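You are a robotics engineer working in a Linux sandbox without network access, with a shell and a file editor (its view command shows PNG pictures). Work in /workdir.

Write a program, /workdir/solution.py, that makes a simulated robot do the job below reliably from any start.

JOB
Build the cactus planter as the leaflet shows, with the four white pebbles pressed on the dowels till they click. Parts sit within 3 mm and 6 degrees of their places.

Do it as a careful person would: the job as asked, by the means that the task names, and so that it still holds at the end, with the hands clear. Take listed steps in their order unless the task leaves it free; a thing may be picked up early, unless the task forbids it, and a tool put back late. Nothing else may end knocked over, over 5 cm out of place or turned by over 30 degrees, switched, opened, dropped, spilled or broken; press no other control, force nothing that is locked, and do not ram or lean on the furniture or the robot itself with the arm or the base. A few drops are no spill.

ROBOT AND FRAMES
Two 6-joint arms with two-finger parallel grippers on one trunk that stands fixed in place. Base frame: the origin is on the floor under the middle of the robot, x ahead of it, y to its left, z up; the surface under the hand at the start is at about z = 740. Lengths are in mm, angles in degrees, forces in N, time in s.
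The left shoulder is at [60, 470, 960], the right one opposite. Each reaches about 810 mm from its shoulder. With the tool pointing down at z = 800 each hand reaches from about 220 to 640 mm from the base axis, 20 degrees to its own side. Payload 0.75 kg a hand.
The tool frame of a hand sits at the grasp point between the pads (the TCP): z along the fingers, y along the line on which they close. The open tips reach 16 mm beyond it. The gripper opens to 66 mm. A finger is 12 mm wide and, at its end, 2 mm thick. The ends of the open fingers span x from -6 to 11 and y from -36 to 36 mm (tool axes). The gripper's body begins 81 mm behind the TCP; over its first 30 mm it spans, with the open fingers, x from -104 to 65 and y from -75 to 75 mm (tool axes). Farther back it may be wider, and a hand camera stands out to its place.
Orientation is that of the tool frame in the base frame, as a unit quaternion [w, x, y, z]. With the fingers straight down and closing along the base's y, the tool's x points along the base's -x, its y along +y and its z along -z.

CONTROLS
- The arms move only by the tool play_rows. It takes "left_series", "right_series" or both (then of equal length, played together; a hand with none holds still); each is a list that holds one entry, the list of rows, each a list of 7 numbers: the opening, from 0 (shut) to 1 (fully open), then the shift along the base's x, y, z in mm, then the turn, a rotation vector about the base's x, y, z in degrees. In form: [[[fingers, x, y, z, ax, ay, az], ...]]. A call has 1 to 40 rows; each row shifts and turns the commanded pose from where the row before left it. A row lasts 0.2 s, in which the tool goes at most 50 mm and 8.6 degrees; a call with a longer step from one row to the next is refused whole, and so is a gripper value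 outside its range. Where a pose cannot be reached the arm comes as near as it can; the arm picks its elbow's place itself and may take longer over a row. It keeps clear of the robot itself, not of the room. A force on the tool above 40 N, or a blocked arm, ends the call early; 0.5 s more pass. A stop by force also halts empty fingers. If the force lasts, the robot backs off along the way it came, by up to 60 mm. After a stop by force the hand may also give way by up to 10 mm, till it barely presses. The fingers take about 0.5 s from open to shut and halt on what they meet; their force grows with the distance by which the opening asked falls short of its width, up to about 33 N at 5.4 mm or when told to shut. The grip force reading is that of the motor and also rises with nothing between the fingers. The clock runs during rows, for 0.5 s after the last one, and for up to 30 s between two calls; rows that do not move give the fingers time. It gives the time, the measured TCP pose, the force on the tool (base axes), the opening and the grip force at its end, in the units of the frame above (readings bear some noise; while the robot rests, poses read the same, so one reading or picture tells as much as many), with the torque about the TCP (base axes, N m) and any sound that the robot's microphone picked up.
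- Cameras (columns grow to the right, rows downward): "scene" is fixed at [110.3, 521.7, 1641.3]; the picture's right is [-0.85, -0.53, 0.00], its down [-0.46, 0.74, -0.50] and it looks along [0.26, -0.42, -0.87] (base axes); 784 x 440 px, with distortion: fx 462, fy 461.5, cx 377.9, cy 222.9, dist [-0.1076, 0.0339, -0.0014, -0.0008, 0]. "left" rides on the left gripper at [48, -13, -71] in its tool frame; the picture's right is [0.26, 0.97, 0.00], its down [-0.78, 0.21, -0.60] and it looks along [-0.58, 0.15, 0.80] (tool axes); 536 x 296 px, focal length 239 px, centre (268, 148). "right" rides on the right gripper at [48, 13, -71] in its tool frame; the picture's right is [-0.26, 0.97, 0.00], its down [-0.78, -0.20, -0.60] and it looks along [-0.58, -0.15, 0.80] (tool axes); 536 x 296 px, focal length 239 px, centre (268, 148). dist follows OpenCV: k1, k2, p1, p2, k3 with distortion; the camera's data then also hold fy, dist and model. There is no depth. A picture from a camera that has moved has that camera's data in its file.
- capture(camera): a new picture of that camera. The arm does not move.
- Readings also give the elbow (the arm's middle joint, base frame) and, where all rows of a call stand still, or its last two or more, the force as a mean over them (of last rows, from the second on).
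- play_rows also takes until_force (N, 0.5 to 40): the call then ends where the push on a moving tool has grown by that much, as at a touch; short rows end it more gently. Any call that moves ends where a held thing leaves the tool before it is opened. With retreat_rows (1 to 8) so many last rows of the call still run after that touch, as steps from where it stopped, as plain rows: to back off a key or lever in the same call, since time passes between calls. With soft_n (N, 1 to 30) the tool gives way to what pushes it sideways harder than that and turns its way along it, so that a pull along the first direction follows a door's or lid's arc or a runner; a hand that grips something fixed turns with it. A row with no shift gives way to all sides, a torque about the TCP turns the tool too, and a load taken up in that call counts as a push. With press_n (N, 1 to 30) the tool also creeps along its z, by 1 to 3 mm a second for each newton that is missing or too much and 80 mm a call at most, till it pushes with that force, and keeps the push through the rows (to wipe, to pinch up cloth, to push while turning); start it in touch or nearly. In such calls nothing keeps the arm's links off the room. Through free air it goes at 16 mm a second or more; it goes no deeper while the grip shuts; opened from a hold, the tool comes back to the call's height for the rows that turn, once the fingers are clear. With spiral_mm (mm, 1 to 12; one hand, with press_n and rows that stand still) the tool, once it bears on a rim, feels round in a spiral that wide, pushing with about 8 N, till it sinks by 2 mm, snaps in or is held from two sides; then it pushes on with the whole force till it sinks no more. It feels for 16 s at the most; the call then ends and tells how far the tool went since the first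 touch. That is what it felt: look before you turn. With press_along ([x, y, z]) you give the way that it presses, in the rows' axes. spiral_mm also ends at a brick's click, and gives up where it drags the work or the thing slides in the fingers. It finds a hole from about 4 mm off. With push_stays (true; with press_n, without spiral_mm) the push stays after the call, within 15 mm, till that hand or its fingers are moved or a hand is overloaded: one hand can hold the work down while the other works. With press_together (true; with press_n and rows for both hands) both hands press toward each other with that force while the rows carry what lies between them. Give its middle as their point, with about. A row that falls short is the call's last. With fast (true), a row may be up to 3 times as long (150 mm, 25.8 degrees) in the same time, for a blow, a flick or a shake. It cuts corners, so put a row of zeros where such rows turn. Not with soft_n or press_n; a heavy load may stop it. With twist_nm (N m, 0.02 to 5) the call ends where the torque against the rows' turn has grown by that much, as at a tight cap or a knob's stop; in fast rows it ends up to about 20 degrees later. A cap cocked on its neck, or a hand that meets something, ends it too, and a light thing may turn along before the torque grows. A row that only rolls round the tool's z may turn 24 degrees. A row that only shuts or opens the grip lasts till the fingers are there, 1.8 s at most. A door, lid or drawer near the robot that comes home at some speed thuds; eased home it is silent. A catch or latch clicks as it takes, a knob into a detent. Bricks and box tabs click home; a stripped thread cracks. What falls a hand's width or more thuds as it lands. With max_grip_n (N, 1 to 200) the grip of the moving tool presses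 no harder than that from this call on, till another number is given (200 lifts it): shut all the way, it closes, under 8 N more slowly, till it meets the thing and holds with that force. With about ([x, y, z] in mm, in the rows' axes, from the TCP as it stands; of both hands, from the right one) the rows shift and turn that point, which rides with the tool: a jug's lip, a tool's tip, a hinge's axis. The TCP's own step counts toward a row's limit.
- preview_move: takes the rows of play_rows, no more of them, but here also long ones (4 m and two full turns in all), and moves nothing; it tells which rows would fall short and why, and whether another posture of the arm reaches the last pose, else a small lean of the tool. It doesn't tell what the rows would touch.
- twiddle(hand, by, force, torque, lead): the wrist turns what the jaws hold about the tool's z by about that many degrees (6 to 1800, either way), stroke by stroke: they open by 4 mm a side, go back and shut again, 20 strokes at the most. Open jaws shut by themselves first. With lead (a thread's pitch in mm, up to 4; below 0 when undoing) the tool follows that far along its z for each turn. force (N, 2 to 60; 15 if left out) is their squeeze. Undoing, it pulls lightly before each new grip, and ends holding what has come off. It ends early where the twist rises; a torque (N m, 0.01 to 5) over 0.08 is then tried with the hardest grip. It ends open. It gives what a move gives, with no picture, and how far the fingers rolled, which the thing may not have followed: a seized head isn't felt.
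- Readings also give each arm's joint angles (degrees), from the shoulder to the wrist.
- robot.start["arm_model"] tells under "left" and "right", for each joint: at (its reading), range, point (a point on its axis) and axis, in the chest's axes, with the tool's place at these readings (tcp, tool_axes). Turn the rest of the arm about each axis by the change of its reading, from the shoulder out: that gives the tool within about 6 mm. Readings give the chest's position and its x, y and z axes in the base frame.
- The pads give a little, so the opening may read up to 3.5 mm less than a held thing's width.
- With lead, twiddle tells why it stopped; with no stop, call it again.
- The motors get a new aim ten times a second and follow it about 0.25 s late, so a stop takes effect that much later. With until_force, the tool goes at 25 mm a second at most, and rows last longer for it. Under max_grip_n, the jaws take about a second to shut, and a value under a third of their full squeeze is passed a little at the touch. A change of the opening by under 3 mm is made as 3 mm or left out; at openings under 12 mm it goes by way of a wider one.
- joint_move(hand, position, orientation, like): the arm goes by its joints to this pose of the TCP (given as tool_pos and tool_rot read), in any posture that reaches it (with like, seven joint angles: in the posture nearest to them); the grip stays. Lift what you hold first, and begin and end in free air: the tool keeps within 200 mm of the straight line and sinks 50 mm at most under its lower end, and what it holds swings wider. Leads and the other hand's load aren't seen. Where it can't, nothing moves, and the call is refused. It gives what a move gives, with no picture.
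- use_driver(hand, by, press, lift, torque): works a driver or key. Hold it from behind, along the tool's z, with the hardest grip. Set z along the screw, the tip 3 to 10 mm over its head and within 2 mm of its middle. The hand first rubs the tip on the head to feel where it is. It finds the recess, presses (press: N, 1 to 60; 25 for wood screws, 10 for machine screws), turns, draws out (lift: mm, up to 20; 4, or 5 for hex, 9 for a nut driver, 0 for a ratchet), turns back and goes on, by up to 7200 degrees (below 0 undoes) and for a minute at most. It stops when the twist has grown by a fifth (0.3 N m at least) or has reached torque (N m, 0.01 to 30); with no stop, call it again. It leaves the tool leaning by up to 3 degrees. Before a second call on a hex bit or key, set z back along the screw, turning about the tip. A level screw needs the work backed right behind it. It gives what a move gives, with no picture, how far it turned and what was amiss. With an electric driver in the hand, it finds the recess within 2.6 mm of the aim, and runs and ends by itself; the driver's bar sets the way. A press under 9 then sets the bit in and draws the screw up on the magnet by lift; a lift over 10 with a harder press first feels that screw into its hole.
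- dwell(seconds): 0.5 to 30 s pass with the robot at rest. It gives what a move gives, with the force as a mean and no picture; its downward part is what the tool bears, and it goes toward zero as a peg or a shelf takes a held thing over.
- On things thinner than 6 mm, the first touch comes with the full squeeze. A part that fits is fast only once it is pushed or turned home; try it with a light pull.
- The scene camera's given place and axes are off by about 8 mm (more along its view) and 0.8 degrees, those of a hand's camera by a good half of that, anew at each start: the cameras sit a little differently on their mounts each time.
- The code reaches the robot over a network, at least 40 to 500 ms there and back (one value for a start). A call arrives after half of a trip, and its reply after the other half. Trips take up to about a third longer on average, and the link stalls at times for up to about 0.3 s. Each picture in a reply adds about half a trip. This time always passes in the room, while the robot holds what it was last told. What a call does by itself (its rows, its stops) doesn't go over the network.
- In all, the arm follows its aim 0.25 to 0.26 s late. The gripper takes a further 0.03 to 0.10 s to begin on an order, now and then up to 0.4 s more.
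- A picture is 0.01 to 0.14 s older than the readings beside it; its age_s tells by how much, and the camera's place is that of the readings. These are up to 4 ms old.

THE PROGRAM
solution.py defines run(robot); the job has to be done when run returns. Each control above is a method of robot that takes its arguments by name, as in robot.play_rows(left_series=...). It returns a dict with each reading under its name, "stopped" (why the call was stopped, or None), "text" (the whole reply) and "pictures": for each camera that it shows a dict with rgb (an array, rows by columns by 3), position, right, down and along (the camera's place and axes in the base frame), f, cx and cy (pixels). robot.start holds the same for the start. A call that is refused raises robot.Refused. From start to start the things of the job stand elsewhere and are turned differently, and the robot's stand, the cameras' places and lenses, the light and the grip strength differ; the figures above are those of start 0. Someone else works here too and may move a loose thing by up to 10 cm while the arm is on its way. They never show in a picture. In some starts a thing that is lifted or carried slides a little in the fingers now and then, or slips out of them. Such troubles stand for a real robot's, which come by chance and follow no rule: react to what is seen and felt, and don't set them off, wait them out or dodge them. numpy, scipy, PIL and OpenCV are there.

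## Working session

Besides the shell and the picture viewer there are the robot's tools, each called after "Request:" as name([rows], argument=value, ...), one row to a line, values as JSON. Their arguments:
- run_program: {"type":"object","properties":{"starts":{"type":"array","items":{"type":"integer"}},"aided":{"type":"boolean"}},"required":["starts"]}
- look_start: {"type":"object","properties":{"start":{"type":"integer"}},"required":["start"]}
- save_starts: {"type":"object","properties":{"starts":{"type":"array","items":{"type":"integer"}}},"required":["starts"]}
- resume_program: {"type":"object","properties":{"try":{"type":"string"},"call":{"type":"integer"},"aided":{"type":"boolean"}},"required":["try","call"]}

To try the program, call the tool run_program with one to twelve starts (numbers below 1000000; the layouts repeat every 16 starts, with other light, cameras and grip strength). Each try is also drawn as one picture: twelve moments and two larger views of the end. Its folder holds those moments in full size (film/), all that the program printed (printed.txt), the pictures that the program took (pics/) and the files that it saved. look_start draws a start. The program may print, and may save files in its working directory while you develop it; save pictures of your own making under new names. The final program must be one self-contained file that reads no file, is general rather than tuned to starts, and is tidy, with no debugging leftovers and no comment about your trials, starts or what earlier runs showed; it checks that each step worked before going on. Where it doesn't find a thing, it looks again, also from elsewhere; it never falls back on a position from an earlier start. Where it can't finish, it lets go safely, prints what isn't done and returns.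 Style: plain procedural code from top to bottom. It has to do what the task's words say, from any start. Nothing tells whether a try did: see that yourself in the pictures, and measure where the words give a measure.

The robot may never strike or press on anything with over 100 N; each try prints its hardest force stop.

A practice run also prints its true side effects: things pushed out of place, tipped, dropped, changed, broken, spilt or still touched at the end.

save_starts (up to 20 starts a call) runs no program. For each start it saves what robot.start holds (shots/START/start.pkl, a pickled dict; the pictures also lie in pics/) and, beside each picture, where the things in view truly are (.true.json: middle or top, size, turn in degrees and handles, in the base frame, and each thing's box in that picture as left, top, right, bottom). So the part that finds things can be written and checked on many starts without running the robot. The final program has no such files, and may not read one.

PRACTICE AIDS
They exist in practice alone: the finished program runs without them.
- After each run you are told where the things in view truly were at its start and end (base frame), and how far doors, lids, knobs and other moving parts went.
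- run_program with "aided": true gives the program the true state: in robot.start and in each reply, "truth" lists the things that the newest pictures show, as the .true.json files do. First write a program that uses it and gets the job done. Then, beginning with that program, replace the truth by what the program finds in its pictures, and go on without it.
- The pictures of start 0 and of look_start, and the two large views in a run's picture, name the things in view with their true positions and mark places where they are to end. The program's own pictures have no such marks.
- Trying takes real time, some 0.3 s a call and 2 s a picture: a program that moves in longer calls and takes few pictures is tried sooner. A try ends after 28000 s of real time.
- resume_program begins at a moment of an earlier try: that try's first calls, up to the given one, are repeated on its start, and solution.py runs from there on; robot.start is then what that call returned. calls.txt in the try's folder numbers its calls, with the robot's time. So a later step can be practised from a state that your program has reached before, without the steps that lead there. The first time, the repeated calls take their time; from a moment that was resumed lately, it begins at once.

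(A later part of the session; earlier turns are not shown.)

View /workdir/v/a.png

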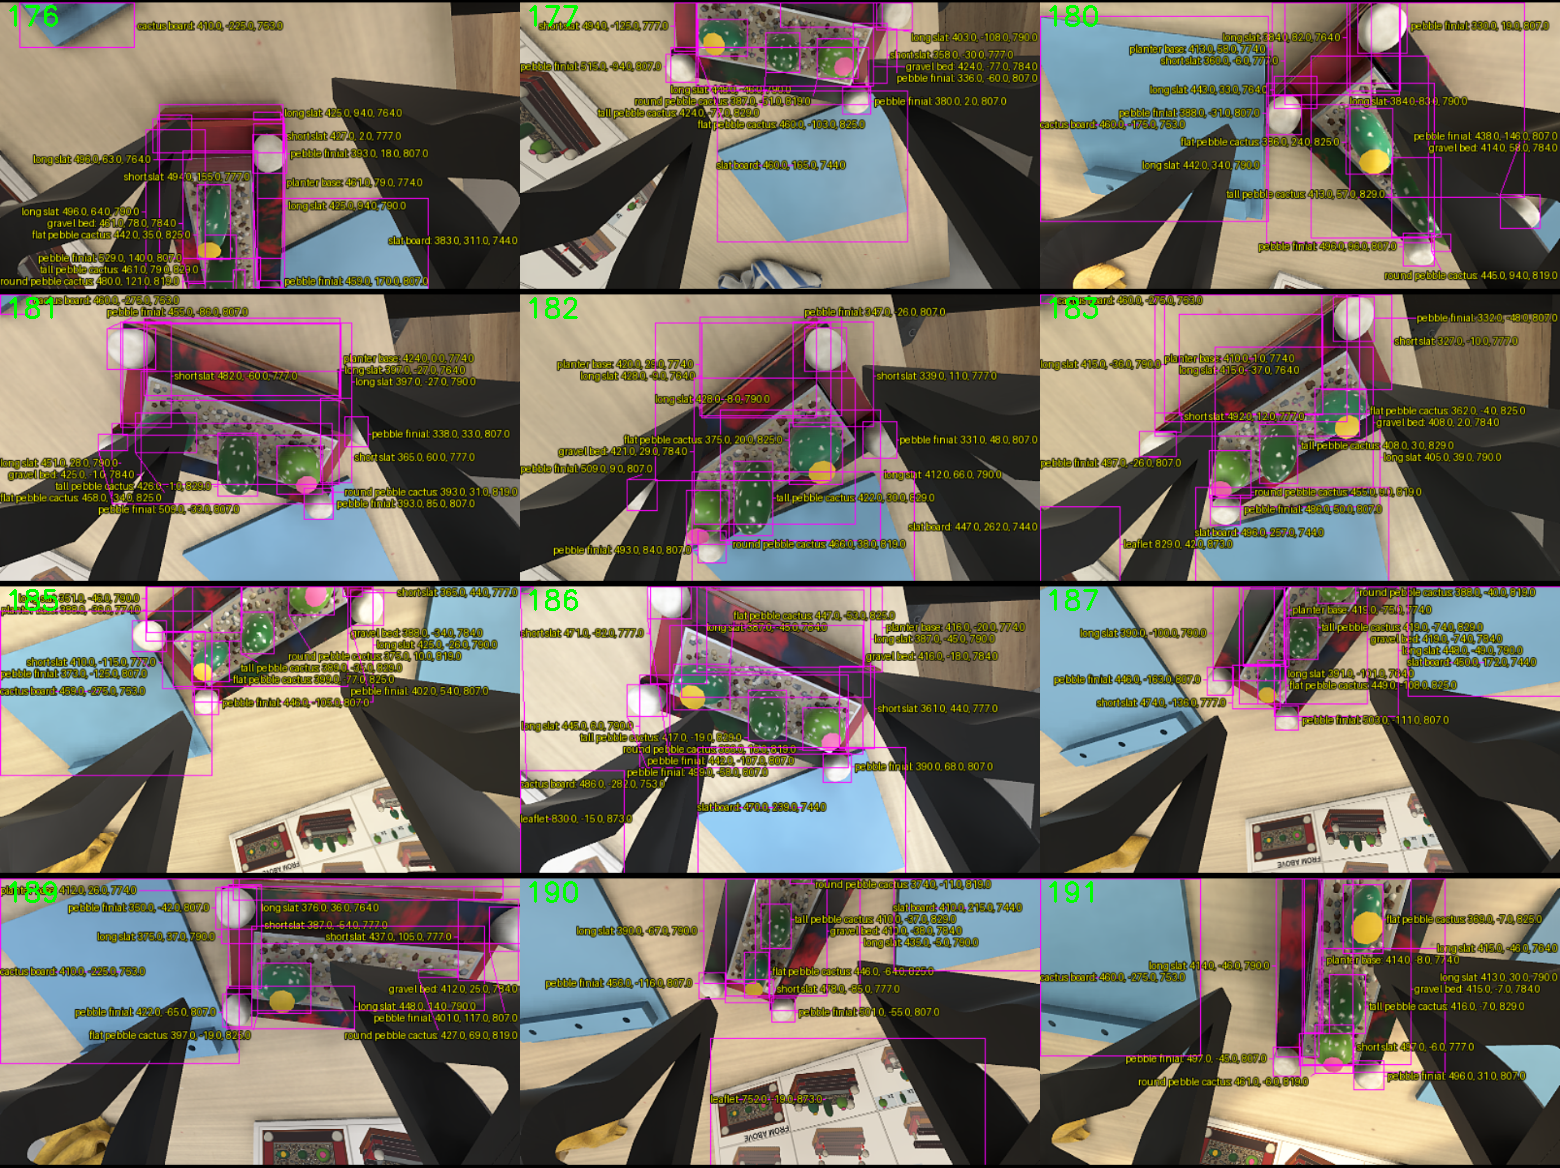

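```bash
cd /workdir && cat m34.py && ls runs/034 | head -30 && wc -l src/*.py solution.py
```

```text
import numpy as np
# base; long slats; short slats; bed; round; tall; flat; pebbles  (x, y, turn) from the reply
R={176:((461,79,67),[(425,94,67),(425,94,-113),(496,64,67),(496,63,67)],[(427,2,-24),(494,155,-23)],(461,78,-114),(480,121,-113),(461,79,64),(442,35,-116),[(459,170),(393,18),(529,140)]),
177:((425,-77,-36),[(403,-108,-36),(404,-109,145),(448,-46,144)],[(494,-125,54),(358,-30,-125)],(424,-77,-35),(387,-51,143),(424,-77,-32),(460,-103,143),[(515,-94),(471,-157),(380,2),(336,-60)]),
180:((413,58,-130),[(443,33,50),(384,82,-130),(384,83,50),(442,34,50)],[(467,122,-40),(360,-6,-40)],(414,58,-130),(445,94,-130),(413,57,-130),(386,24,50),[(438,146),(496,96),(330,19),(388,-31)]),
181:((424,0,-45),[(451,27,135),(397,-27,-45),(397,-27,-45),(451,28,-45)],[(365,60,-135),(482,-60,-135)],(425,-1,134),(393,31,135),(426,-1,-46),(458,-34,-45),[(393,85),(455,-86),(338,33),(509,-33)]),
182:((420,29,12),[(412,67,-168),(412,66,-168),(428,-8,-168),(428,-9,-168)],[(339,11,-78)],(421,29,-168),(466,38,-168),(422,30,12),(375,20,-171),[(509,9),(331,48),(347,-26),(493,84)]),
183:((410,1,8),[(415,-36,8),(405,39,8),(415,-37,-173)],[(327,-10,98),(492,12,-82)],(408,2,-172),(455,9,-172),(408,3,-172),(362,-4,-171),[(497,-26),(486,50),(332,-48)]),
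185:((388,-36,105),[(351,-46,-75),(352,-46,-75),(425,-26,105),(425,-26,106)],[(410,-115,-165),(365,44,-164)],(388,-34,106),(375,10,-75),(389,-35,-74),(399,-77,106),[(402,54),(446,-105),(373,-125),(329,34)]),
186:((416,-20,-49),[(387,-45,131),(387,-45,-49),(445,6,131)],[(361,44,-139),(471,-82,40)],(416,-18,131),(386,16,132),(417,-19,-48),(447,-53,-50),[(390,68),(442,-107),(499,-58)]),
187:((419,-75,-48),[(391,-101,-48),(448,-50,-48),(448,-49,132),(390,-100,132)],[(363,-13,42),(474,-136,42)],(419,-74,132),(388,-40,132),(419,-74,-53),(449,-108,133),[(335,-38),(503,-111),(446,-163),(391,12)]),
189:((412,26,72),[(448,14,-108),(375,37,-107),(376,36,72),(448,13,72)],[(437,105,-18),(387,-54,163)],(412,25,-108),(427,69,-109),None,(397,-19,-109),[(473,93),(401,117),(422,-65),(350,-42)]),
190:((412,-36,143),[(389,-67,144),(435,-5,-36),(390,-67,-37)],[(478,-85,-127),(345,13,-126)],(410,-38,-36),(374,-11,144),(410,-37,145),(446,-64,144),[(368,44),(456,-116),(501,-55),(322,-17)]),
191:((414,-8,1),[(415,-46,-179),(413,30,1),(414,-46,-179),(412,30,-179)],[(330,-10,-88),(497,-6,91)],(415,-7,-179),(461,-6,1),(416,-7,0),(369,-7,178),[(496,31),(331,-47),(497,-45),(330,28)])}
for n,(b,L,S,bed,ro,ta,fl,P) in R.items():
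    a=np.radians(b[2]); M=np.array([[np.cos(a),np.sin(a)],[-np.sin(a),np.cos(a)]])
    def off(p,t,yaw=0): return np.hypot(*(abs(M@(np.array(p[:2])-b[:2]))-t)), abs((p[2]-b[2]-yaw+90)%180-90) if len(p)>2 else 0
    f=lambda o:'%.1f/%d'%tuple(np.max(o,0))
    print(n,'slats',f([off(p,(0,38)) for p in L]+[off(p,(83,0),90) for p in S]),'pebbles',f([off(p,(83,38)) for p in P]),'bed',f([off(bed,(0,0))]),'round',f([off(ro,(46,0))]),'tall',f([off(ta,(0,0))]) if ta else '-','flat',f([off(fl,(46,0))]),'round left',ro[1]>fl[1])
   146 src/p1_geometry.py
   139 src/p2_shapes.py
   185 src/p3_motion.py
   364 src/p4_vision.py
   333 src/p5_find.py
   406 src/p6_plan.py
   282 src/p7_look.py
   438 src/p8_handle.py
   146 src/p9_job.py
  2399 solution.py
  4838 totalls: cannot access 'runs/034': No such file or directory
```

```bash
cd /workdir && cat src/p8_handle.py
```

```text
# ---------------------------------------------------------------- taking and putting

SLIP_DOUBT = np.r_[0, 6 * DEG, 0, 3, 0, 3]
TRIES = 6  # how often a seated part is pressed or checked
MOST_TURN, MOST_SHIFT = 6 * DEG, 2.2  # how far off the bed and the cacti may seem to sit
CLICK = 2.0  # how far a pebble is pressed to click
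ENTRY = [50, 37, 24, 10, 39, STEM]  # how far above their seats the parts of each stage begin to enter
# the heights at which they are checked on their way in, each with how much higher the part may seem to be
DEPTHS = [[(entry - 7, 2.2), (-1, 8)] for entry in ENTRY[:3]] + [
    [(CLICK, 3)], [(32, 3.9), (19, 3.9), (0, 3.9)], [(9.5, 3.9), (-1, 3.9)]]
TIP = np.array([PAD_X, 0.0, 15.5])
TIP_EDGES = TIP - np.outer(np.sign(TILTS), [4.5, 0, 0])  # the lowest part of the shut fingertips at each tilt
POKES = turn(1, TILTS) @ TOOL_DOWN @ np.array([shift(*-edge) for edge in TIP_EDGES])  # tool poses that put it at the origin
SEARCH = [(0, 0), (0, 0), (1.7, 0), (-1.7, 0), (0, 1.7), (0, -1.7)]  # where to try a seat, along and across the hand


def tie(world, thing, holder, doubt):
    """Gives the thing a new holder and leaves it where it is."""
    pose = pose_of(thing)
    thing.holder = holder
    thing.pose = inverse(holder_frame(thing)) @ pose
    loosen(world, thing, doubt)


def level_out(world, thing):
    """Sets a loose thing exactly level on its ground if that is how it lies; returns the doubt that suits it."""
    pose, kind = thing.pose, thing.kind
    level = flat_pose(*pose[:3, 3], yaw_of(pose)) @ turn(0, np.pi * (pose[2, 2] < 0))
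    corners = apply(level, CORNERS[kind])
    highest = ground_under(world, corners[corners[:, 2] < corners[:, 2].min() + 1]).max()
    if abs(pose[2, 2]) < np.cos(12 * DEG) or kind != "base" and ground_under(world, pose[:3, 3] + 3 * circle(8)).min() < highest:
        return doubts(2.5, 1, 2, 2) if kind in STONES else doubts(4, 1, 3, 4)
    thing.pose = set_down(world, kind, level)
    return doubts(4, 0.2, 0.1, 1.5 if kind in STONES else 4)


def sight_part(world, views, thing, slack, scale=1):
    """Fits a part that is about to be gripped; one in its seat is fitted together with the planter."""
    if thing.holder is None:
        return refit(world, views, [(thing, level_out(world, thing) * scale)], slack)
    return refit(world, views, [(world.base, BASE_DOUBT)] + [(part, PLAY[0]) for part in riders(world, world.base)], slack)


def grip_doubt(kind):
    """How far gripping may move a thing from where it is thought to be, in the tool frame."""
    if kind in CACTI:
        return np.r_[np.array([2, 1.5, 3]) * DEG, 1, 0.5, 0.8]
    return np.r_[np.array([0.5, 0.7, 3 if kind == "pebble" else 0.7]) * DEG, 0.6, 0.5, 0.5]


def align(world, arm, tool, point, slack):
    """Brings a point of the tool frame down to its place in fine steps, and within slack of it sideways.

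    It stops where the hand meets something, and returns how far above its place it is."""
    lag, lack = 0, miss(arm, tool, point)
    for _ in range(10):
        say("  align", lack[:3] / DEG, lack[3:]) #dev
        if lag > 9 or lack[5] > -1.5 and length(lack[3:5]) + 50 * abs(lack[2]) < slack:
            break
        inch(world, arm, raised(tool, max(-lack[5] - 6, 0)), point)
        before, lack = lack, miss(arm, tool, point)
        lag = max(lag + np.clip(-before[5], 0, 6) - 1.5 * max(lack[5] - before[5], 0), 0)
        slack += 0.06
    return -lack[5]


def lower(world, arm, tool, point, stride, wiggles=()):
    """Lowers the tool to its pose by strides, wiggling where it catches; returns how far above it the hand has stuck."""
    lag, gap, wiggles = 0, -miss(arm, tool, point)[5], list(wiggles)
    while gap > 1:
        step = min(max(gap, 2.5), stride) * (lag < (stride + 1 if gap > 2.5 else 4))
        if step:
            inch(world, arm, raised(tool, gap - step), point, int(step / 3) + 1)
        elif wiggles and gap > 2.5:
            say("  wiggle", gap, miss(arm, tool, point)[3:]) #dev
            wiggle(world, arm, point, wiggles.pop(0))
        else:
            break
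        before, gap = gap, -miss(arm, tool, point)[5]
        lag = max(lag + step - 1.5 * max(before - gap, 0), 0)
        say("  lower", miss(arm, tool, point)[:3] / DEG, miss(arm, tool, point)[3:], "lag", lag) #dev
    return gap


def rise(world, arm, height):
    slide(world, arm, raised(tool_of(arm), height), 9)


def withdraw(world, arm):
    """Lifts the empty hand straight up to where its fingers are free to move."""
    rise(world, arm, max(40, 6 - room_under(world, arm, tool_of(arm)[None])[0]))


def let_go(world, arm):
    """Eases the push, though not so far as to lift the part, opens the fingers and lifts them clear."""
    arm.held, arm.lead = None, np.zeros(6)
    play(world, arm, [0.55 * arm.aim + 0.45 * aim_for(arm.joints)] * 2)
    set_opening(world, arm, arm.opening + 2 * SPARE + 2)
    withdraw(world, arm)


def grip(world, thing, goals):
    """Looks at the thing and grips it in the way that suits one of the goal poses best."""
    way = best_way(world, thing, *goals)
    for _ in range(3):
        if not np.isfinite(way.cost):
            raise Trouble(f"the {thing.kind} is out of reach")
        planned, before = way, pose_of(thing)
        way.arm.order = min(way.span + 2 * SPARE, FULL_OPENING)
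        points = np.tile(apply(before, way.point) if thing is not world.base else before[:3, 3], (2, 1, 1))
        if thing.kind.endswith("slat"):  # once it is held, the end under the camera is out of sight
            points[0] = max(apply(before, both_ends(thing.kind, 0)), key=lambda end: end @ way.tool[:3, 0])
        travel_to(world, way.arm, vantage(world, way.arm, np.array([way.tool] * 2), points, 0, [0, 4])[0])
        anchor(world, way.arm, way.arm.joints)
        views = [look(world, way.arm)]
        say("take", thing.kind, way.arm.hand, "cost", way.cost) #dev
        if sight_part(world, views, thing, 6) < 0.4:
            raise Trouble(f"the {thing.kind} is not where it was")
        way = best_way(world, thing, *goals)
        if way.cost > planned.cost + 1 and length((pose_of(thing) - before)[:3, 3]) < 4:
            way = planned
            way.tool = pose_of(thing) @ inverse(before) @ way.tool
        if np.isfinite(way.cost) and way.arm is planned.arm and length(step_of(inverse(planned.tool) @ way.tool)[:3]) < 20 * DEG:
            break
    else:
        raise Trouble(f"the {thing.kind} cannot be made out")
    arm, top = way.arm, apply(pose_of(thing), CORNERS[thing.kind])[:, 2].max()
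    travel_to(world, arm, raised(way.tool, top - way.tool[2, 3] + TIP_Z + 15))
    before = apply(pose_of(thing), way.point)
    views.append(look(world, arm))
    sight_part(world, views if thing.kind.endswith("slat") else views[1:], thing, 2, [1, 1, 0.4, 0.3, 0.3, 1])
    seen, share = support(world, views[1:], [thing])
    if seen > 60 and share < 0.3:
        raise Trouble(f"the {thing.kind} is not where it was")
    tool = shift(*(apply(pose_of(thing), way.point) - before)) @ way.tool
    slide(world, arm, raised(tool, 6), 7)
    if align(world, arm, tool, [PAD_X, 0, 8], 2.5) > 4:
        withdraw(world, arm)
        raise Trouble(f"the fingers met something on their way to the {thing.kind}")
    set_opening(world, arm, 0)
    say(" grip", arm.opening, "of", way.width, "tilt", np.arcsin(-tool[2, 0]) / DEG, "joints", arm.joints / DEG) #dev
    if not -max(5, 0.28 * way.width) < arm.opening - way.width < 3:
        let_go(world, arm)
        raise Trouble(f"the {thing.kind} was not gripped")
    arm.held = thing
    if thing is not world.base:
        view = look(world, arm)
        tie(world, thing, arm, grip_doubt(thing.kind))
        point, gripped = apply(thing.pose, way.point), inverse(way.hold)
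        pitch = step_of(thing.pose @ way.hold)[1]
        thing.pose = shift(point[0], 0, point[2]) @ turn(1, pitch) @ shift(*-apply(gripped, way.point)) @ gripped
        skewed = 3 if way.span > way.width else 1
        refit(world, [view], [(thing, skewed * grip_doubt(thing.kind))], 1 + skewed)
        turn_to_spots([view], thing, 15)
        world.robot.report(world, "gripped", thing) #dev
    return way


def take(world, thing, goals):
    way = grip(world, thing, goals)
    rise(world, way.arm, 35)
    check_hold(world, way.arm, look(world, way.arm))
    return way


def check_hold(world, arm, view):
    """Follows the held thing if the picture shows that it has slid in the fingers; returns its support."""
    thing, pads = arm.held, shift(PAD_X, 0, 4)
    slips = [pads @ shift(x, 0, z) @ turn(1, pitch * DEG) @ inverse(pads)
             for pitch in (0, -10, 10, -20, 20) for x in (0, -7, 7) for z in (0, -6, 6)]
    seen, share = support(world, [view], [thing])
    for moves, gain in ((slips[:1], 0.02 + 10 / max(seen, 1)), (slips[1:], 0.18)):
        if share + gain < 0.97:
            fit = best_fit(world, [view], [thing], [(move @ thing.pose, grip_doubt(thing.kind) + SLIP_DOUBT) for move in moves], 5)
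            if fit.share > share + gain:
                say("  SLID", thing.kind, len(moves), share, fit.share, step_of(fit.pose @ inverse(thing.pose))[:3] / DEG, (fit.pose - thing.pose)[:3, 3]) #dev
                thing.pose, share = fit.pose, fit.share
                loosen(world, thing, grip_doubt(thing.kind))
    say("  hold", thing.kind, seen, share) #dev
    return share


def body_clear(world, arm, tools):
    return headroom(height_map(world, [arm.held]), tools, BODY_POINTS).min() > 0


def put_down(world, arm, goal):
    """Lays the held part down at the goal and looks how it has settled; returns the part as it is now known."""
    thing = arm.held
    travel_to(world, arm, raised(goal @ inverse(thing.pose), 30))
    check_hold(world, arm, look(world, arm))
    tool = goal @ inverse(thing.pose)
    if length(miss(arm, raised(tool, 30), TIP)[3:]) > 35 or not body_clear(world, arm, tool[None]):
        raise Trouble(f"the {thing.kind} cannot be brought to where it was to be put down")
    slide(world, arm, raised(tool, 10), 7)
    lower(world, arm, tool, TIP, 4)
    tie(world, thing, None, BASE_DOUBT)
    let_go(world, arm)
    return study(world, thing)


def set_aside(world, arm):
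    """Puts the held part down wherever that is easiest, if need be just as it hangs from the fingers."""
    thing, hold, heights = arm.held, inverse(arm.held.pose), height_map(world, [arm.held])
    fingers = finger_points(min(arm.opening + 2 * SPARE, FULL_OPENING))
    turns = turn(2, [0, np.pi]) if thing.kind in STONES else likenesses(thing.kind)[0]
    goals, costs = [], []
    for rest, rest_cost in [*zip(*ways_to_rest(thing)), (pose_from((TOOL_DOWN @ thing.pose)[:3, :3], np.zeros(3)), 8)]:
        poses, place_costs = free_places(world, thing, world.base.pose, rest)
        place_costs += 2 * ramp(length(poses[:, :2, 3] - world.base.pose[:2, 3]), 260, 160)
        for likeness in turns:
            lifts = np.maximum(1.5 - headroom(heights, poses @ likeness @ hold, fingers), 0)
            goals.append(poses @ likeness + np.multiply.outer(lifts, shift(z=1) - np.eye(4)))
            costs.append(rest_cost + place_costs + lifts / 2)
    cost, _, number = best_ending(arm, heights, hold[None], np.zeros(1), arm.opening, np.concatenate(goals), np.concatenate(costs))
    if not np.isfinite(cost):
        raise Trouble(f"there is no room to put the {thing.kind} down")
    put_down(world, arm, np.concatenate(goals)[number])


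def strokes(world, thing, way):
    """Strokes of the shut fingertips that push the thing along a level way: poses by strokes, and their costs.

    Where there is no room behind the thing, a stroke begins on its shoulder; a slat on edge is tipped over by its top."""
    centre, around, everything = thing.pose[:3, 3], height_map(world, [thing]), height_map(world)
    points, fingers = apply(thing.pose, np.vstack([piece.points for piece in SHAPES[thing.kind]])), finger_points(0)
    behind, ahead = ((centre - points) @ way).max(), points + way * np.arange(15, 60, 10)[:, None, None]
    blocked = (height_at(around, ahead) > ahead[..., 2] + 2) | (ahead[..., 0] < FRONT_EDGE)
    cost = pick_cost(world, thing, shift(*45 * way) @ thing.pose) + 200 * blocked.mean() + behind / 20 + world.dice.uniform()
    holds, gaps, end = turn(1, TILTS) @ TOOL_DOWN @ shift(*-TIP), (14, 5, 0, -4, -8), 45 - min(behind, 25)
    if on_edge(thing):
        holds, gaps, end, centre = POKES, [-behind - 1], 28, centre + 10 * UP
    turns, found = (turn(2, np.arange(18) * 20 * DEG)[:, None] @ holds[::2]).reshape(-1, 4, 4), []
    for gap in gaps:
        tools = np.array([shift(*centre + way * along) @ turns for along in np.linspace(-behind - gap, end, 8)])
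        lifts = np.max([2 - headroom(widened(around, 1), stop, fingers) for stop in tools], 0).clip(-3)
        tools[..., 2, 3] += lifts
        clear = np.min([headroom(widened(everything, 3), stop, BODY_POINTS) for stop in tools], 0) > 3
        clear &= lifts < 0.8 * (points[:, 2].max() - centre[2])
        perched = np.maximum(-headroom(everything, tools[0], fingers), 0)
        found.append((tools, np.where(clear, cost + (14 - gap) / 3 + perched / 2 + lifts / 4 + 3 * turns[:, 2, 2], np.inf)))
    return np.concatenate([tools for tools, _ in found], 1), np.concatenate([costs for _, costs in found])


def rake(world, thing):
    """Pushes a part that cannot be gripped where it lies over to better ground."""
    plans = []
    for way in circle(4)[1::2] @ turn(2, -yaw_of(thing.pose))[:3, :3] if on_edge(thing) else circle(12):
        tools, costs = strokes(world, thing, way)
        for arm in world.arms.values():
            totals = varied(world, costs + strain(arm, tools).mean(0))
            plans.append((totals.min(), arm, tools[:, totals.argmin()]))
    cost, arm, tools = min(plans, key=lambda plan: plan[0])
    say("rake", thing.kind, cost, arm.hand, tools[0, :3, 3], tools[-1, :3, 3], tools[0, :3, 2]) #dev
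    if not np.isfinite(cost):
        raise Trouble(f"the {thing.kind} is out of reach")
    arm.order = 0
    travel_to(world, arm, raised(tools[0], 45))
    slide(world, arm, raised(tools[0], 18), 7)
    align(world, arm, raised(tools[0], 14), TIP, 1.2)
    lower(world, arm, tools[0], TIP, 3)
    glide(world, arm, joints_for(arm.true, tools), 4)
    thing.pose = shift(*0.6 * (tools[-1] - tools[0])[:3, 3]) @ thing.pose
    withdraw(world, arm)
    return study(world, thing)


def move_part(world, thing, site, seats):
    """Moves a loose part to where, and to lie as, it can be fitted into one of the seats once the base is at the site."""
    say("move part", thing.kind) #dev
    goals = stopovers(world, thing, site, seats)
    if not np.isfinite(best_way(world, thing, *goals).cost):
        return rake(world, thing)
    way = take(world, thing, goals)
    return put_down(world, way.arm, way.goal)


# ---------------------------------------------------------------- fitting the parts

def both_ends(kind, z):
    reach = max(CORNERS[kind][:, 0].max() - 15, 0)
    return np.array([[-reach, 0, z], [reach, 0, z]])


def sight_seat(world, arm, seat, tool):
    """Looks at the seat from two sides with the hand turned as it will be there."""
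    ends = apply(world.base.pose @ seat.pose, both_ends(seat.kind, ENTRY[seat.stage] - 20))
    pairs = [[vantage(world, arm, tool, end, column, columns[0] == columns[1]) for end, column in zip(ends, columns)]
             for columns in ((-0.5, 0.5), (0.5, -0.5), (0.5, 0.5), (-0.5, -0.5))]
    views = []
    for pose, _ in min(pairs, key=lambda pair: pair[0][1] + pair[1][1]):
        travel_to(world, arm, pose)
        views.append(look(world, arm))
    check_hold(world, arm, views[-1])
    if refit_planter(world, views, 5) < 0.4:
        raise Trouble("the planter is not where it was")


def nearest_likeness(kind, pose, wanted):
    turns = likenesses(kind)[0]
    return turns[length((pose @ turns - wanted).reshape(-1, 16)).argmin()]


def leave_in(world, arm, seat, likeness):
    """Lets the held part go in its seat."""
    seat.thing = arm.held
    seat.thing.holder, seat.thing.pose = world.base, seat.pose @ likeness if seat.kind in STONES else seat.pose.copy()
    loosen(world, seat.thing, PLAY[seat.stage])
    let_go(world, arm)


def fit_in(world, arm, seat, goal):
    """Slides the held part into its seat and lets go; if it will not go in, it stays in the hand."""
    thing, entry, clicks = arm.held, ENTRY[seat.stage], world.clicks
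    likeness = nearest_likeness(thing.kind, world.base.pose @ seat.pose, goal)
    feet = both_ends(thing.kind, CORNERS[thing.kind][:, 2].min())
    search, lengthwise = list(SEARCH), 0.0

    def tool(height):
        pose = world.base.pose @ seat.pose @ shift(lengthwise, 0, height) @ likeness @ inverse(thing.pose)
        return shift(*turn(2, yaw_of(pose))[:2, :2] @ search[0]) @ pose

    def foot():
        return apply(thing.pose @ inverse(likeness), feet.mean(0))

    def heights():
        """How far each end of the part is above its seat."""
        return apply(inverse(world.base.pose @ seat.pose) @ pose_of(thing) @ inverse(likeness), feet)[:, 2] - feet[:, 2]

    def sinks_to(height, leeway):
        """Lowers the part to this height and tells whether both ends got there; in doubt, a slat is sent a little deeper."""
        for deeper in (0, 2.5):
            lower(world, arm, tool(height - deeper), foot(), 9 if height < 1 and entry > 20 else 3, (2.5, 4))
            check_hold(world, arm, look(world, arm))
            say(" depth", height, heights() - height, "deeper", deeper, "joints", (arm.joints / DEG).round()) #dev
            excess = heights().max() - height - leeway
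            if not (thing.kind.endswith("slat") and 0 < excess < 2.2 and np.ptp(heights()) < 12):
                break
        return excess < 0

    for _ in range(2 if thing.kind == "pebble" else len(SEARCH)):
        ends = np.array([tool(entry), tool(0)])
        if not np.isfinite(strain(arm, ends)).all() or not body_clear(world, arm, ends):
            say(" no way with this hold") #dev
            return
        sight_seat(world, arm, seat, tool(entry))
        travel_to(world, arm, tool(entry + 28))
        slide(world, arm, tool(entry + 12), 6)
        if check_hold(world, arm, look(world, arm)) < 0.35:
            return
        align(world, arm, tool(entry + 5), foot(), 0.8)
        world.robot.report(world, "aligned", thing) #dev
        if all(sinks_to(*check) for check in DEPTHS[seat.stage]):
            seat.done, seat.tries = thing.kind.endswith("slat") or thing.kind == "pebble" and world.clicks > clicks, 0
            leave_in(world, arm, seat, likeness)
            views = [look(world, arm)]
            refit_planter(world, views, 3)
            world.robot.report(world, "SEATED", thing) #dev
            if not confirm(world, seat, views):
                raise Trouble(f"a {thing.kind} did not stay in its seat")
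            return
        world.robot.report(world, "FAILED", thing) #dev
        first, second = heights()
        if abs(first - second) > 4:  # one end has caught; askew, the part would wedge and lift the planter
            slide(world, arm, tool(max(first, second)), 3)
        if abs(first - second) > 4 and thing.kind == "bed":
            lengthwise += 1.8 * np.sign(first - second)
        else:
            search.append(search.pop(0))
        rise(world, arm, tool(entry + 25)[2, 3] - tool_of(arm)[2, 3])
        check_hold(world, arm, look(world, arm))


def straighten(world, seat):
    """Looks whether the bed or a cactus sits right; if not, grips it again and shifts or turns it in its seat."""
    thing = seat.thing
    seat.tries += 1
    if not confirm(world, seat, []):
        raise Trouble(f"the {thing.kind} has left its seat")
    likeness = turn(2, np.pi * (np.cos(yaw_of(thing.pose)) < 0))
    off, ends = inverse(seat.pose @ likeness) @ thing.pose, both_ends(thing.kind, 0)
    world.robot.report(world, "CHECKED", thing) #dev
    say(" off", yaw_of(off) / DEG, off[:3, 3]) #dev
    error = max(abs(yaw_of(off)) / MOST_TURN, length((apply(off, ends) - ends)[:, :2]).max() / MOST_SHIFT)
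    if error < 0.65 + 0.05 * seat.tries or seat.tries == TRIES:
        seat.done = error < 1
        return
    arm = grip(world, thing, ((world.base.pose @ seat.pose @ likeness)[None], np.zeros(1))).arm
    tool, point = world.base.pose @ seat.pose @ likeness @ inverse(thing.pose), thing.pose[:3, 3]
    try:
        rise(world, arm, 8)
        slide(world, arm, raised(tool, 8), 2)
        align(world, arm, raised(tool, 3), point, 0.6)
        lower(world, arm, tool, point, 3)
    finally:
        leave_in(world, arm, seat, likeness)


def press_home(world, seat):
    """Presses a pebble down with the lower edge of the shut fingertips until it clicks."""
    def top():
        return apply(world.base.pose @ seat.pose, [0, 0, PEBBLE / 2 + CLICK])

    seat.tries += 1
    spins = turn(2, np.arange(24) * 15 * DEG)
    goals = shift(*top() + 6 * UP) @ spins
    plans = []
    for arm in world.arms.values():
        detours = 0.3 * length(joints_for(arm.true, goals @ TOOL_DOWN) - arm.joints)
        plans.append((*best_ending(arm, height_map(world), POKES, (TILTS / (20 * DEG)) ** 2, 0, goals, detours), arm))
    _, i, j, arm = min(plans, key=lambda plan: plan[0])
    arm.order = 0
    travel_to(world, arm, vantage(world, arm, goals[j] @ POKES[i], top())[0])
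    anchor(world, arm, arm.joints)
    refit_planter(world, [look(world, arm)], 5)
    tool = shift(*top()) @ spins[j] @ POKES[i]
    travel_to(world, arm, raised(tool, 30))
    clicks = world.clicks
    for _ in range(3):
        slide(world, arm, raised(tool, 16), 7)
        align(world, arm, raised(tool, 6), TIP_EDGES[i], 1.5)
        lower(world, arm, raised(tool, -8), TIP_EDGES[i], 3)
        start = arm.aim
        say(" touch", miss(arm, tool, TIP_EDGES[i])[3:], "tilt", TILTS[i] / DEG) #dev
        for _ in range(5):
            if world.clicks > clicks or arm.load > 30:
                break
            push(world, arm, TIP_EDGES[i], 7)
            say(" push", miss(arm, tool, TIP_EDGES[i])[3:], world.robot.last[arm.hand + "_ft_force"]) #dev
        play(world, arm, np.linspace(arm.aim, start, 4)[1:])
        withdraw(world, arm)
        world.robot.report(world, "PRESSED", seat.thing) #dev
        if world.clicks > clicks:
            seat.done = True
            return
    raise Trouble("a pebble did not click")
```

```bash
cd /workdir && cat src/p7_look.py src/p9_job.py
```

```text
# ---------------------------------------------------------------- getting about and looking

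SURVEY = DEG * np.array([
    [-10, 10, 102, 26, 97, -10], [13, 3, 94, 10, 104, 0], [15, 26, 83, -1, 100, 46], [-22, 20, 84, 44, 71, 105],
    [-12, 8, 87, 36, 66, 134], [30, 35, 43, 31, 109, 47], [44, 33, 54, 35, 84, 59], [43, 45, 54, 33, 48, 38],
    [67, 20, 64, 1, 96, 48], [66, 28, 82, -39, 78, -116], [34, 34, 72, -34, 60, -140], [55, 35, 58, -28, 63, -111],
    [37, 49, 30, -10, 82, -149], [-8, 22, 75, -8, 86, -111]])


def raised(pose, height):
    return shift(z=height) @ pose


def hand_points(arm):
    """Points on the hand and on what it holds, in the tool frame; empty fingers may be at any opening."""
    if not arm.held:
        return np.vstack([BODY_POINTS] + [finger_points(opening) for opening in (10, 38, FULL_OPENING)])
    return np.vstack([BODY_POINTS, finger_points(arm.opening)]
                     + [apply(arm.held.pose, piece.points[::3]) for piece in SHAPES[arm.held.kind]])


def room_under(world, arm, tools):
    """For each tool pose, how far the hand and its load are above everything near."""
    return headroom(widened(height_map(world, [arm.held]), 4), tools, hand_points(arm))


def route(world, arm, joints):
    """Joint waypoints to there that keep the hand and its load over everything: up, across and down."""
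    heights, points = widened(height_map(world, [arm.held]), 4), hand_points(arm)
    start, end = tool_at(arm.true, np.array([arm.joints, joints]))
    rises = np.maximum(14 - headroom(heights, np.array([start, end]), points), 0)
    for extra in range(0, 200, 15):
        level = min(start[2, 3] + rises[0], end[2, 3] + rises[1]) + extra
        up, down = (raised(tool, max(rise, level - tool[2, 3])) for tool, rise in zip((start, end), rises))
        first, last = line(arm, start, up), line(arm, end, down)
        across = tool_at(arm.true, densely([first[-1], last[-1]], 50))
        if (headroom(heights, across, points) > 12).all():
            break
    return [*first, *last[::-1], joints]


def travel(world, arm, joints):
    for other in world.arms.values():
        if other is not arm and length(other.joints - PARKED) > 10 * DEG:
            glide(world, other, route(world, other, PARKED))
    glide(world, arm, route(world, arm, joints), pace=28.0 if arm.held else 36.0)


def travel_to(world, arm, tool):
    travel(world, arm, np.clip(joints_for(arm.true, tool), JOINT_LOW, JOINT_HIGH))


def wake(world):
    """Gives both arms a known aim, and reads where on the hands the cameras are said to sit."""
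    for arm in world.arms.values():
        anchor(world, arm, arm.joints - np.array([0, 5, 0, 0, 0, 0]) * DEG)
    note(world, world.robot.dwell(seconds=4))
    for hand, arm in world.arms.items():
        camera = stated_camera(world.robot.capture(camera=hand)["pictures"][hand])
        arm.stated.mount[:3, 3] = arm.true.mount[:3, 3] = apply(inverse(tool_at(arm.stated, arm.joints)), camera[:3, 3])
        say("mount", hand, arm.stated.mount[:3, 3] - stated_build(hand).mount[:3, 3]) #dev


def snap(world, arm):
    view = new_view(arm, listen(world, world.robot.capture(camera=arm.hand))["pictures"][arm.hand])
    arm.joints = view.joints
    return view


def look(world, arm):
    view = snap(world, arm)
    mask_fingers(view)
    paint(view)
    return view


BASE_DOUBT = doubts(3, 0.2, 0.05, 1.5)
PLAY = [doubts(0.5, 0.2, 0.1, 0.3)] * 3 + [doubts(0.4, 0.8, 0.5, 4), doubts(1.5, 0.3, 0.1, 1), doubts(0.7, 0.4, 0.7, 2)]


def refit(world, views, doubted, slack):
    """Fits things, each with its doubt, that may have shifted by slack mm; returns the share of their outline that was found."""
    for thing, doubt in doubted:
        loosen(world, thing, doubt)
    things, saved, fits = [thing for thing, _ in doubted], snapshot(world), []
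    before = [thing.pose for thing in things] #dev
    for reach in (slack, 0):
        restore(world, saved)
        adjust(world, views, things, reaches_for(views, things[0], reach))
        fits.append((support(world, views, things)[1], snapshot(world)))
    share, best = max(fits, key=lambda fit: fit[0])
    restore(world, best if share > 0.4 else saved)
    for b, t in zip(before, things): say("  fit", world.robot and world.robot.n, t.kind, list(support(world, views, [t])), step_of(inverse(b) @ t.pose) / ([DEG] * 3 + [1] * 3), [f[0] for f in fits]) if t is things[0] or t.kind == "bed" else 0 #dev
    return share


def seated(world):
    return [seat for seat in world.seats if seat.thing and seat.thing.holder is world.base]


def move_holes(world, bed):
    """The seats of the cacti go with the bed."""
    for seat, place in zip(world.seats[-3:], (-1, 0, 1)):
        seat.pose[:2, 3] = apply(bed.pose, [place * HOLE_PITCH, 0, 0])[:2]


def refit_seated(world, views, slack):
    for seat in seated(world):
        if seat.kind != "bed":
            seat.thing.pose = flat_pose(*seat.pose[:3, 3], yaw_of(seat.thing.pose if seat.kind in STONES else seat.pose))
    return refit(world, views, [(world.base, BASE_DOUBT)] + [(seat.thing, PLAY[seat.stage]) for seat in seated(world)], slack)


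def refit_planter(world, views, slack):
    """Fits the base with all that sits on it; the bed may lie anywhere between the slats."""
    share = refit_seated(world, views, slack)
    for seat in seated(world):
        if seat.kind == "bed":
            bed = seat.thing
            poses = [bed.pose] + [seat.pose @ shift(x, y) for x, y in product((-1.7, 1.7), repeat=2)]
            best = best_fit(world, views, [bed], [(pose, PLAY[seat.stage]) for pose in poses], 1)
            if best.share > support(world, views, [bed])[1] + 0.04:
                say("  bed moved", (best.pose - bed.pose)[:3, 3], best.share) #dev
                bed.pose = best.pose
                move_holes(world, bed)
                share = refit_seated(world, views, slack)
            move_holes(world, bed)
    return share


def vantage(world, arm, turns, point, column=0.0, turn_costs=0.0):
    """The best tool pose, turned in one of these ways, whose camera shows the point in this column above the fingers.

    Its cost is returned too."""
    turns = turns.reshape(-1, 1, 4, 4)
    rays = (turns @ arm.true.mount)[..., :3, :3] @ [column, -0.3, 1]
    distances = np.arange(130, 260, 20)
    tools = np.repeat(turns, len(distances), 1)
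    tools[..., :3, 3] = point - rays * distances[:, None] - turns[..., :3, :3] @ arm.true.mount[:3, 3]
    costs = (np.reshape(turn_costs, (-1, 1)) + np.tile((distances - 130) / 40, (len(turns), 1))).ravel()
    tools = tools.reshape(-1, 4, 4)
    ahead = np.maximum(10 - trunk_gap(tools), 0)
    tools[:, 0, 3] += ahead
    room = room_under(world, arm, tools)
    tools[:, 2, 3] += np.maximum(16 - room, 0)
    costs = varied(world, costs + ahead / 8 + 20 * ramp(room, 16, -50) + np.minimum(strain(arm, tools), 12))
    return tools[costs.argmin()], costs.min()


def look_around(world, point, axis=UP):
    """Close views of the point from three sides, none square to the axis, by the arm that is better placed for them."""
    tilts = np.array([[a, b] for a in (-30, -15, 0, 15, 30) for b in (-25, 0, 25)]) * DEG
    plans = []
    for arm in world.arms.values():
        out, stops = point - arm.true.shoulder[:3, 3], []
        for spin in (-80, 0, 80):
            turns = turn(2, np.arctan2(out[1], out[0]) + spin * DEG) @ turn(1, tilts[:, 0]) @ turn(0, tilts[:, 1]) @ TOOL_DOWN
            facing = abs((turns @ arm.true.mount)[:, :3, :3] @ [0, -0.29, 0.96] @ axis)
            stops.append(vantage(world, arm, turns, point, 0, 4 * (tilts**2).sum(1) + 5 * ramp(facing, 0.6, 0.2)))
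        plans.append((sum(cost for _, cost in stops) + 2 * (length(arm.joints - PARKED) < 10 * DEG), arm, stops))
    _, arm, stops = min(plans, key=lambda plan: plan[0])
    arm.order = FULL_OPENING
    views = []
    for tool, _ in sorted(stops, key=lambda stop: joints_for(arm.true, stop[0])[5] * np.sign(-arm.joints[5])):
        travel_to(world, arm, tool)
        views.append(look(world, arm))
    return views


def around(point, reach):
    return point[0] - reach, point[0] + reach, point[1] - reach, point[1] + reach


def find_base(world, views, region):
    """Finds the base anew, with all that is on it; its ends keep their names."""
    base, before = world.base, world.base.pose
    for point, yaw in candidates(world, views, "base", region, 3):
        if recognise(world, views, base, point, yaw + np.pi * (np.cos(yaw - yaw_of(before)) < 0)) > FOUND:
            adjust(world, views, [base] + riders(world, base), [3, 2])
            return
    base.pose = before
    raise Trouble("the base is not to be seen")


def follow_boards(world, views):
    """Finds a board anew if it has been pushed."""
    for board in [thing for thing in world.things if thing.kind in BOARDS]:
        say("  board", list(support(world, views, [board]))) #dev
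        if support(world, views, [board])[1] < 0.55:
            trials = [(board.pose @ shift(x, y), doubts(20, 0.05, 0.02, 10)) for x, y in product((0, -55, 55), repeat=2)]
            board.pose = best_fit(world, views, [board], trials, 30).pose


def study(world, thing):
    """Looks from nearby how a loose part lies, or where it has gone; returns the part as it is now known."""
    for _ in range(2):
        point = thing.pose[:3, 3]
        views = look_around(world, point, thing.pose[:3, 2] if thing.kind == "pebble" else UP)
        if recognise(world, views, thing, point, yaw_of(thing.pose)) > FOUND and not overlaps(world, thing):
            if length(thing.pose[:2, 3] - point[:2]) < 20:
                turn_to_spots(views, thing, 180)
                return thing
            continue
        forget(world, thing)
        lacking = missing(world, thing.kind)
        discover(world, views, thing.kind, around(point, 130))
        if missing(world, thing.kind) == lacking:
            break
        thing = world.things[-1]
    raise Trouble(f"the {thing.kind} is not where it was")


def confirm(world, seat, views):
    """Whether these views, or else closer ones, show the seat's part in it; if not, the seat is empty again."""
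    point = pose_of(seat.thing)[:3, 3]
    seen, share = support(world, nearest_views(views, point, 8), [seat.thing])
    say("  there", seat.kind, seen, share) #dev
    if seen < 60 or share < 0.55:
        views = look_around(world, point)
        if refit_planter(world, views, 6) < 0.4:
            raise Trouble("the planter is not where it was")
        trials = [(seat.thing.pose @ move, doubts(1, 0.5, 0.3, 15)) for move in lookalikes(seat.kind)]
        if trials:
            seat.thing.pose = best_fit(world, views, [seat.thing], trials, 2).pose
        turn_to_spots(views, seat.thing, 180)
        seen, share = support(world, views, [seat.thing])
        say("  there? close", seat.kind, seen, share) #dev
    if seen > 60 and share < 0.45:
        forget(world, seat.thing)
        seat.thing = None
    return seat.thing is not None


def reclaim(world, seat, views):
    """Fills a seat that is thought to be empty if the views show a part in it, as after a slip from the fingers."""
    thing = add_thing(world, seat.kind, seat.pose.copy(), PLAY[seat.stage])
    thing.holder = world.base
    moves = lookalikes(seat.kind) if seat.kind in STONES else [np.eye(4)]
    fit = best_fit(world, nearest_views(views, pose_of(thing)[:3, 3], 6), [thing],
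                   [(seat.pose @ move, doubts(1.5, 0.7, 0.5, 15 if seat.kind in STONES else 1)) for move in moves], 3)
    say("  reclaim", seat.kind, fit.share) #dev
    if fit.share < 0.65:
        return forget(world, thing)
    thing.pose, seat.thing, seat.done, seat.tries = fit.pose, thing, seat.kind.endswith("slat"), 0


def survey(world):
    """Looks the whole table over, from other places each time, and brings what is known of it up to date."""
    views = []
    for arm in world.arms.values():
        for joints in SURVEY:
            glide(world, arm, [joints + world.dice.uniform([0, 0, 0, -6, 0, -12], [8, 0, 0, 6, 0, 12]) * DEG * (world.surveys > 0)])
            views.append(snap(world, arm))
        glide(world, arm, [PARKED])
    world.surveys += 1
    if world.base is None:
        calibrate(world, views)
    else:
        for view in views:
            mask_fingers(view)
            paint(view)
        if refit_planter(world, nearest_views(views, world.base.pose[:3, 3], 10), 8) < 0.55:
            find_base(world, views, WHOLE_TABLE)
        follow_boards(world, views)
    filled = [seat for seat in world.seats if seat.thing]
    for seat in filled:
        if seat.stage == filled[-1].stage or seat.kind == "pebble":
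            confirm(world, seat, views)
    for thing in loose_parts(world):
        forget(world, thing)
    for seat in seats_due(world):
        if seat.kind != "pebble":
            reclaim(world, seat, views)
    for kind in KIT:
        if kind == "pebble":
            map_clutter(world, views)
        discover(world, views, kind)
    if loose_parts(world):
        adjust(world, views, loose_parts(world), [3, 2])
    say("survey", world.robot.n, "emptied", str([seat.kind for seat in filled if not seat.thing]), "missing", str([kind for kind in KIT if missing(world, kind)])) #dev


# ---------------------------------------------------------------- the job

PATIENCE = 6000.0  # seconds after which no further step is begun


def drag(world, way):
    """Slides the base over the table by the dowel in the hand, and looks where it has got to."""
    arm, base = way.arm, world.base
    hold = inverse(base.pose) @ tool_of(arm)
    tools = np.array([raised(between(base.pose, way.goal, share), -1.5) @ hold for share in np.linspace(0, 1, 13)[1:]])
    glide(world, arm, np.clip(joints_for(arm.true, tools), JOINT_LOW, JOINT_HIGH), 8)
    base.pose = way.goal
    let_go(world, arm)
    find_base(world, look_around(world, base.pose[:3, 3]), around(base.pose[:3, 3], 150))
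    say("dragged", step_of(inverse(way.goal) @ base.pose) / ([DEG] * 3 + [1] * 3)) #dev


def can_drag(world, site):
    world.base.handles = DOWELS[handles(world.base.pose, site[None])[0]]
    return np.isfinite(best_way(world, world.base, site[None], np.zeros(1)).cost)


def bring_base(world):
    """Drags the base to where the arms reach all of its seats, after clearing its way."""
    for _ in range(8):
        sites, costs = ranked_sites(world)
        site = next((site for site in sites[costs < costs[-1] - 1][:30] if can_drag(world, site)), None)
        if site is None:
            break
        blocking = [thing for thing in loose_parts(world) if in_the_way(world, thing, site[None])[0]]
        say("site", site[:2, 3], yaw_of(site) / DEG, costs[0], "stay", costs[-1], str([thing.kind for thing in blocking])) #dev
        if blocking:
            move_part(world, study(world, blocking[0]), site, [seat for seat in world.seats if seat.kind == blocking[0].kind])
        else:
            drag(world, grip(world, world.base, (site[None], np.zeros(1))))
    if world.base.pose[1, 0] > 0:
        world.base.pose = world.base.pose @ turn(2, np.pi)


def next_pair(world, seats):
    """Shares the loose parts out among these seats; returns the part and the seat that had best be done first."""
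    pairs = []
    for kind in sorted({seat.kind for seat in seats}):
        own, things = [seat for seat in seats if seat.kind == kind], [thing for thing in loose_parts(world) if thing.kind == kind]
        poses = [world.base.pose @ seat.pose for seat in own]
        costs = np.array([[min(best_way(world, thing, *goals_at(kind, [pose])).cost, 30 + length((pose - thing.pose)[:3, 3]) / 100)
                           for pose in poses] for thing in things]).reshape(-1, len(own))
        for i, j in zip(*linear_sum_assignment(costs)):
            lying = kind in CACTI and not proper(things[i])  # it needs the room that the others would take
            pairs.append((costs[i, j] + 100 * lying, things[i], own[j]))
    if not pairs:
        raise Trouble(f"a {seats[0].kind} is not to be seen")
    return max(pairs, key=lambda pair: pair[0])[1:]


def fill(world, thing, seat):
    """Brings a loose part into its seat, if need be by way of places where it is turned or changes hands."""
    if thing.kind in (*STONES, "bed"):
        thing = study(world, thing)
    goals = goals_at(seat.kind, [world.base.pose @ seat.pose])
    for _ in range(5):
        if best_way(world, thing, *goals).cost < RELAY_ONLY and (thing.kind != "pebble" or proper(thing)):
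            way = take(world, thing, goals)
            fit_in(world, way.arm, seat, way.goal)
            if way.arm.held:
                set_aside(world, way.arm)
            return
        thing = move_part(world, thing, world.base.pose, [seat])
    raise Trouble(f"a {thing.kind} does not get to where it can be fitted from")


def park(world):
    """Empties both hands and takes them out of the way."""
    for arm in world.arms.values():
        if arm.held and arm.held is not world.base and arm.opening < 3:
            forget(world, arm.held)
            arm.held = None
        if arm.held and arm.held is not world.base:
            rise(world, arm, 30)
            set_aside(world, arm)
        elif arm.order == 0:
            let_go(world, arm)
    for arm in sorted(world.arms.values(), key=lambda arm: -length(arm.joints - PARKED)):
        glide(world, arm, route(world, arm, PARKED))
        set_opening(world, arm, FULL_OPENING)


def open_seats(world):
    return [seat for seat in world.seats if seat.thing is None or not seat.done and seat.tries < TRIES]


def build(world):
    """Goes on with the leaflet's steps in their order; last, the cacti and then the bed are set straight."""
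    while open_seats(world) and world.time < PATIENCE:
        world.robot.keep(world) #dev
        seats = open_seats(world)
        unclicked = [seat for seat in seats if seat.thing and seat.kind == "pebble"]
        if unclicked:
            press_home(world, unclicked[0])
        elif seats_due(world):
            fill(world, *next_pair(world, seats_due(world)))
        else:
            straighten(world, seats[-1])


def step_back(world):
    """Empties the hands and leaves them well clear, with a camera on the planter."""
    try:
        park(world)
        if world.base:
            arm, point = world.arms["right"], world.base.pose[:3, 3]
            travel_to(world, arm, vantage(world, arm, turn(2, np.arange(0, 120, 20) * DEG) @ TOOL_DOWN, point + 140 * UP)[0])
    except (Trouble, world.robot.Refused) as trouble:
        print(f"Letting go, since {trouble}.")
        for arm in world.arms.values():
            world.robot.play_rows(**{arm.hand + "_series": [[[1, 0, 0, 0, 0, 0, 0]] * 3 + [[1, 0, 0, 20, 0, 0, 0]] * 4]})


def run(robot):
    world = new_world(robot)
    wake(world)
    for _ in range(15):
        try:
            park(world)
            survey(world)
            if not open_seats(world):
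                break
            if not riders(world, world.base):
                bring_base(world)
            build(world)
        except (Trouble, robot.Refused, np.linalg.LinAlgError) as trouble:
            print(f"Looking again, since {trouble}.")
            world.setbacks += 1
            say("TROUBLE", robot.n, str(trouble)) #dev
        if world.time > PATIENCE:
            break
    step_back(world)
    for seat in world.seats:
        if seat.thing is None:
            print(f"Not done: a {seat.kind} is not in its place.")
        elif not seat.done:
            print("Not done: a pebble was not heard to click." if seat.kind == "pebble" else f"Not done: the {seat.kind} sits askew.")
    if all(seat.thing and seat.done for seat in world.seats):
        print("The planter is built.")
```

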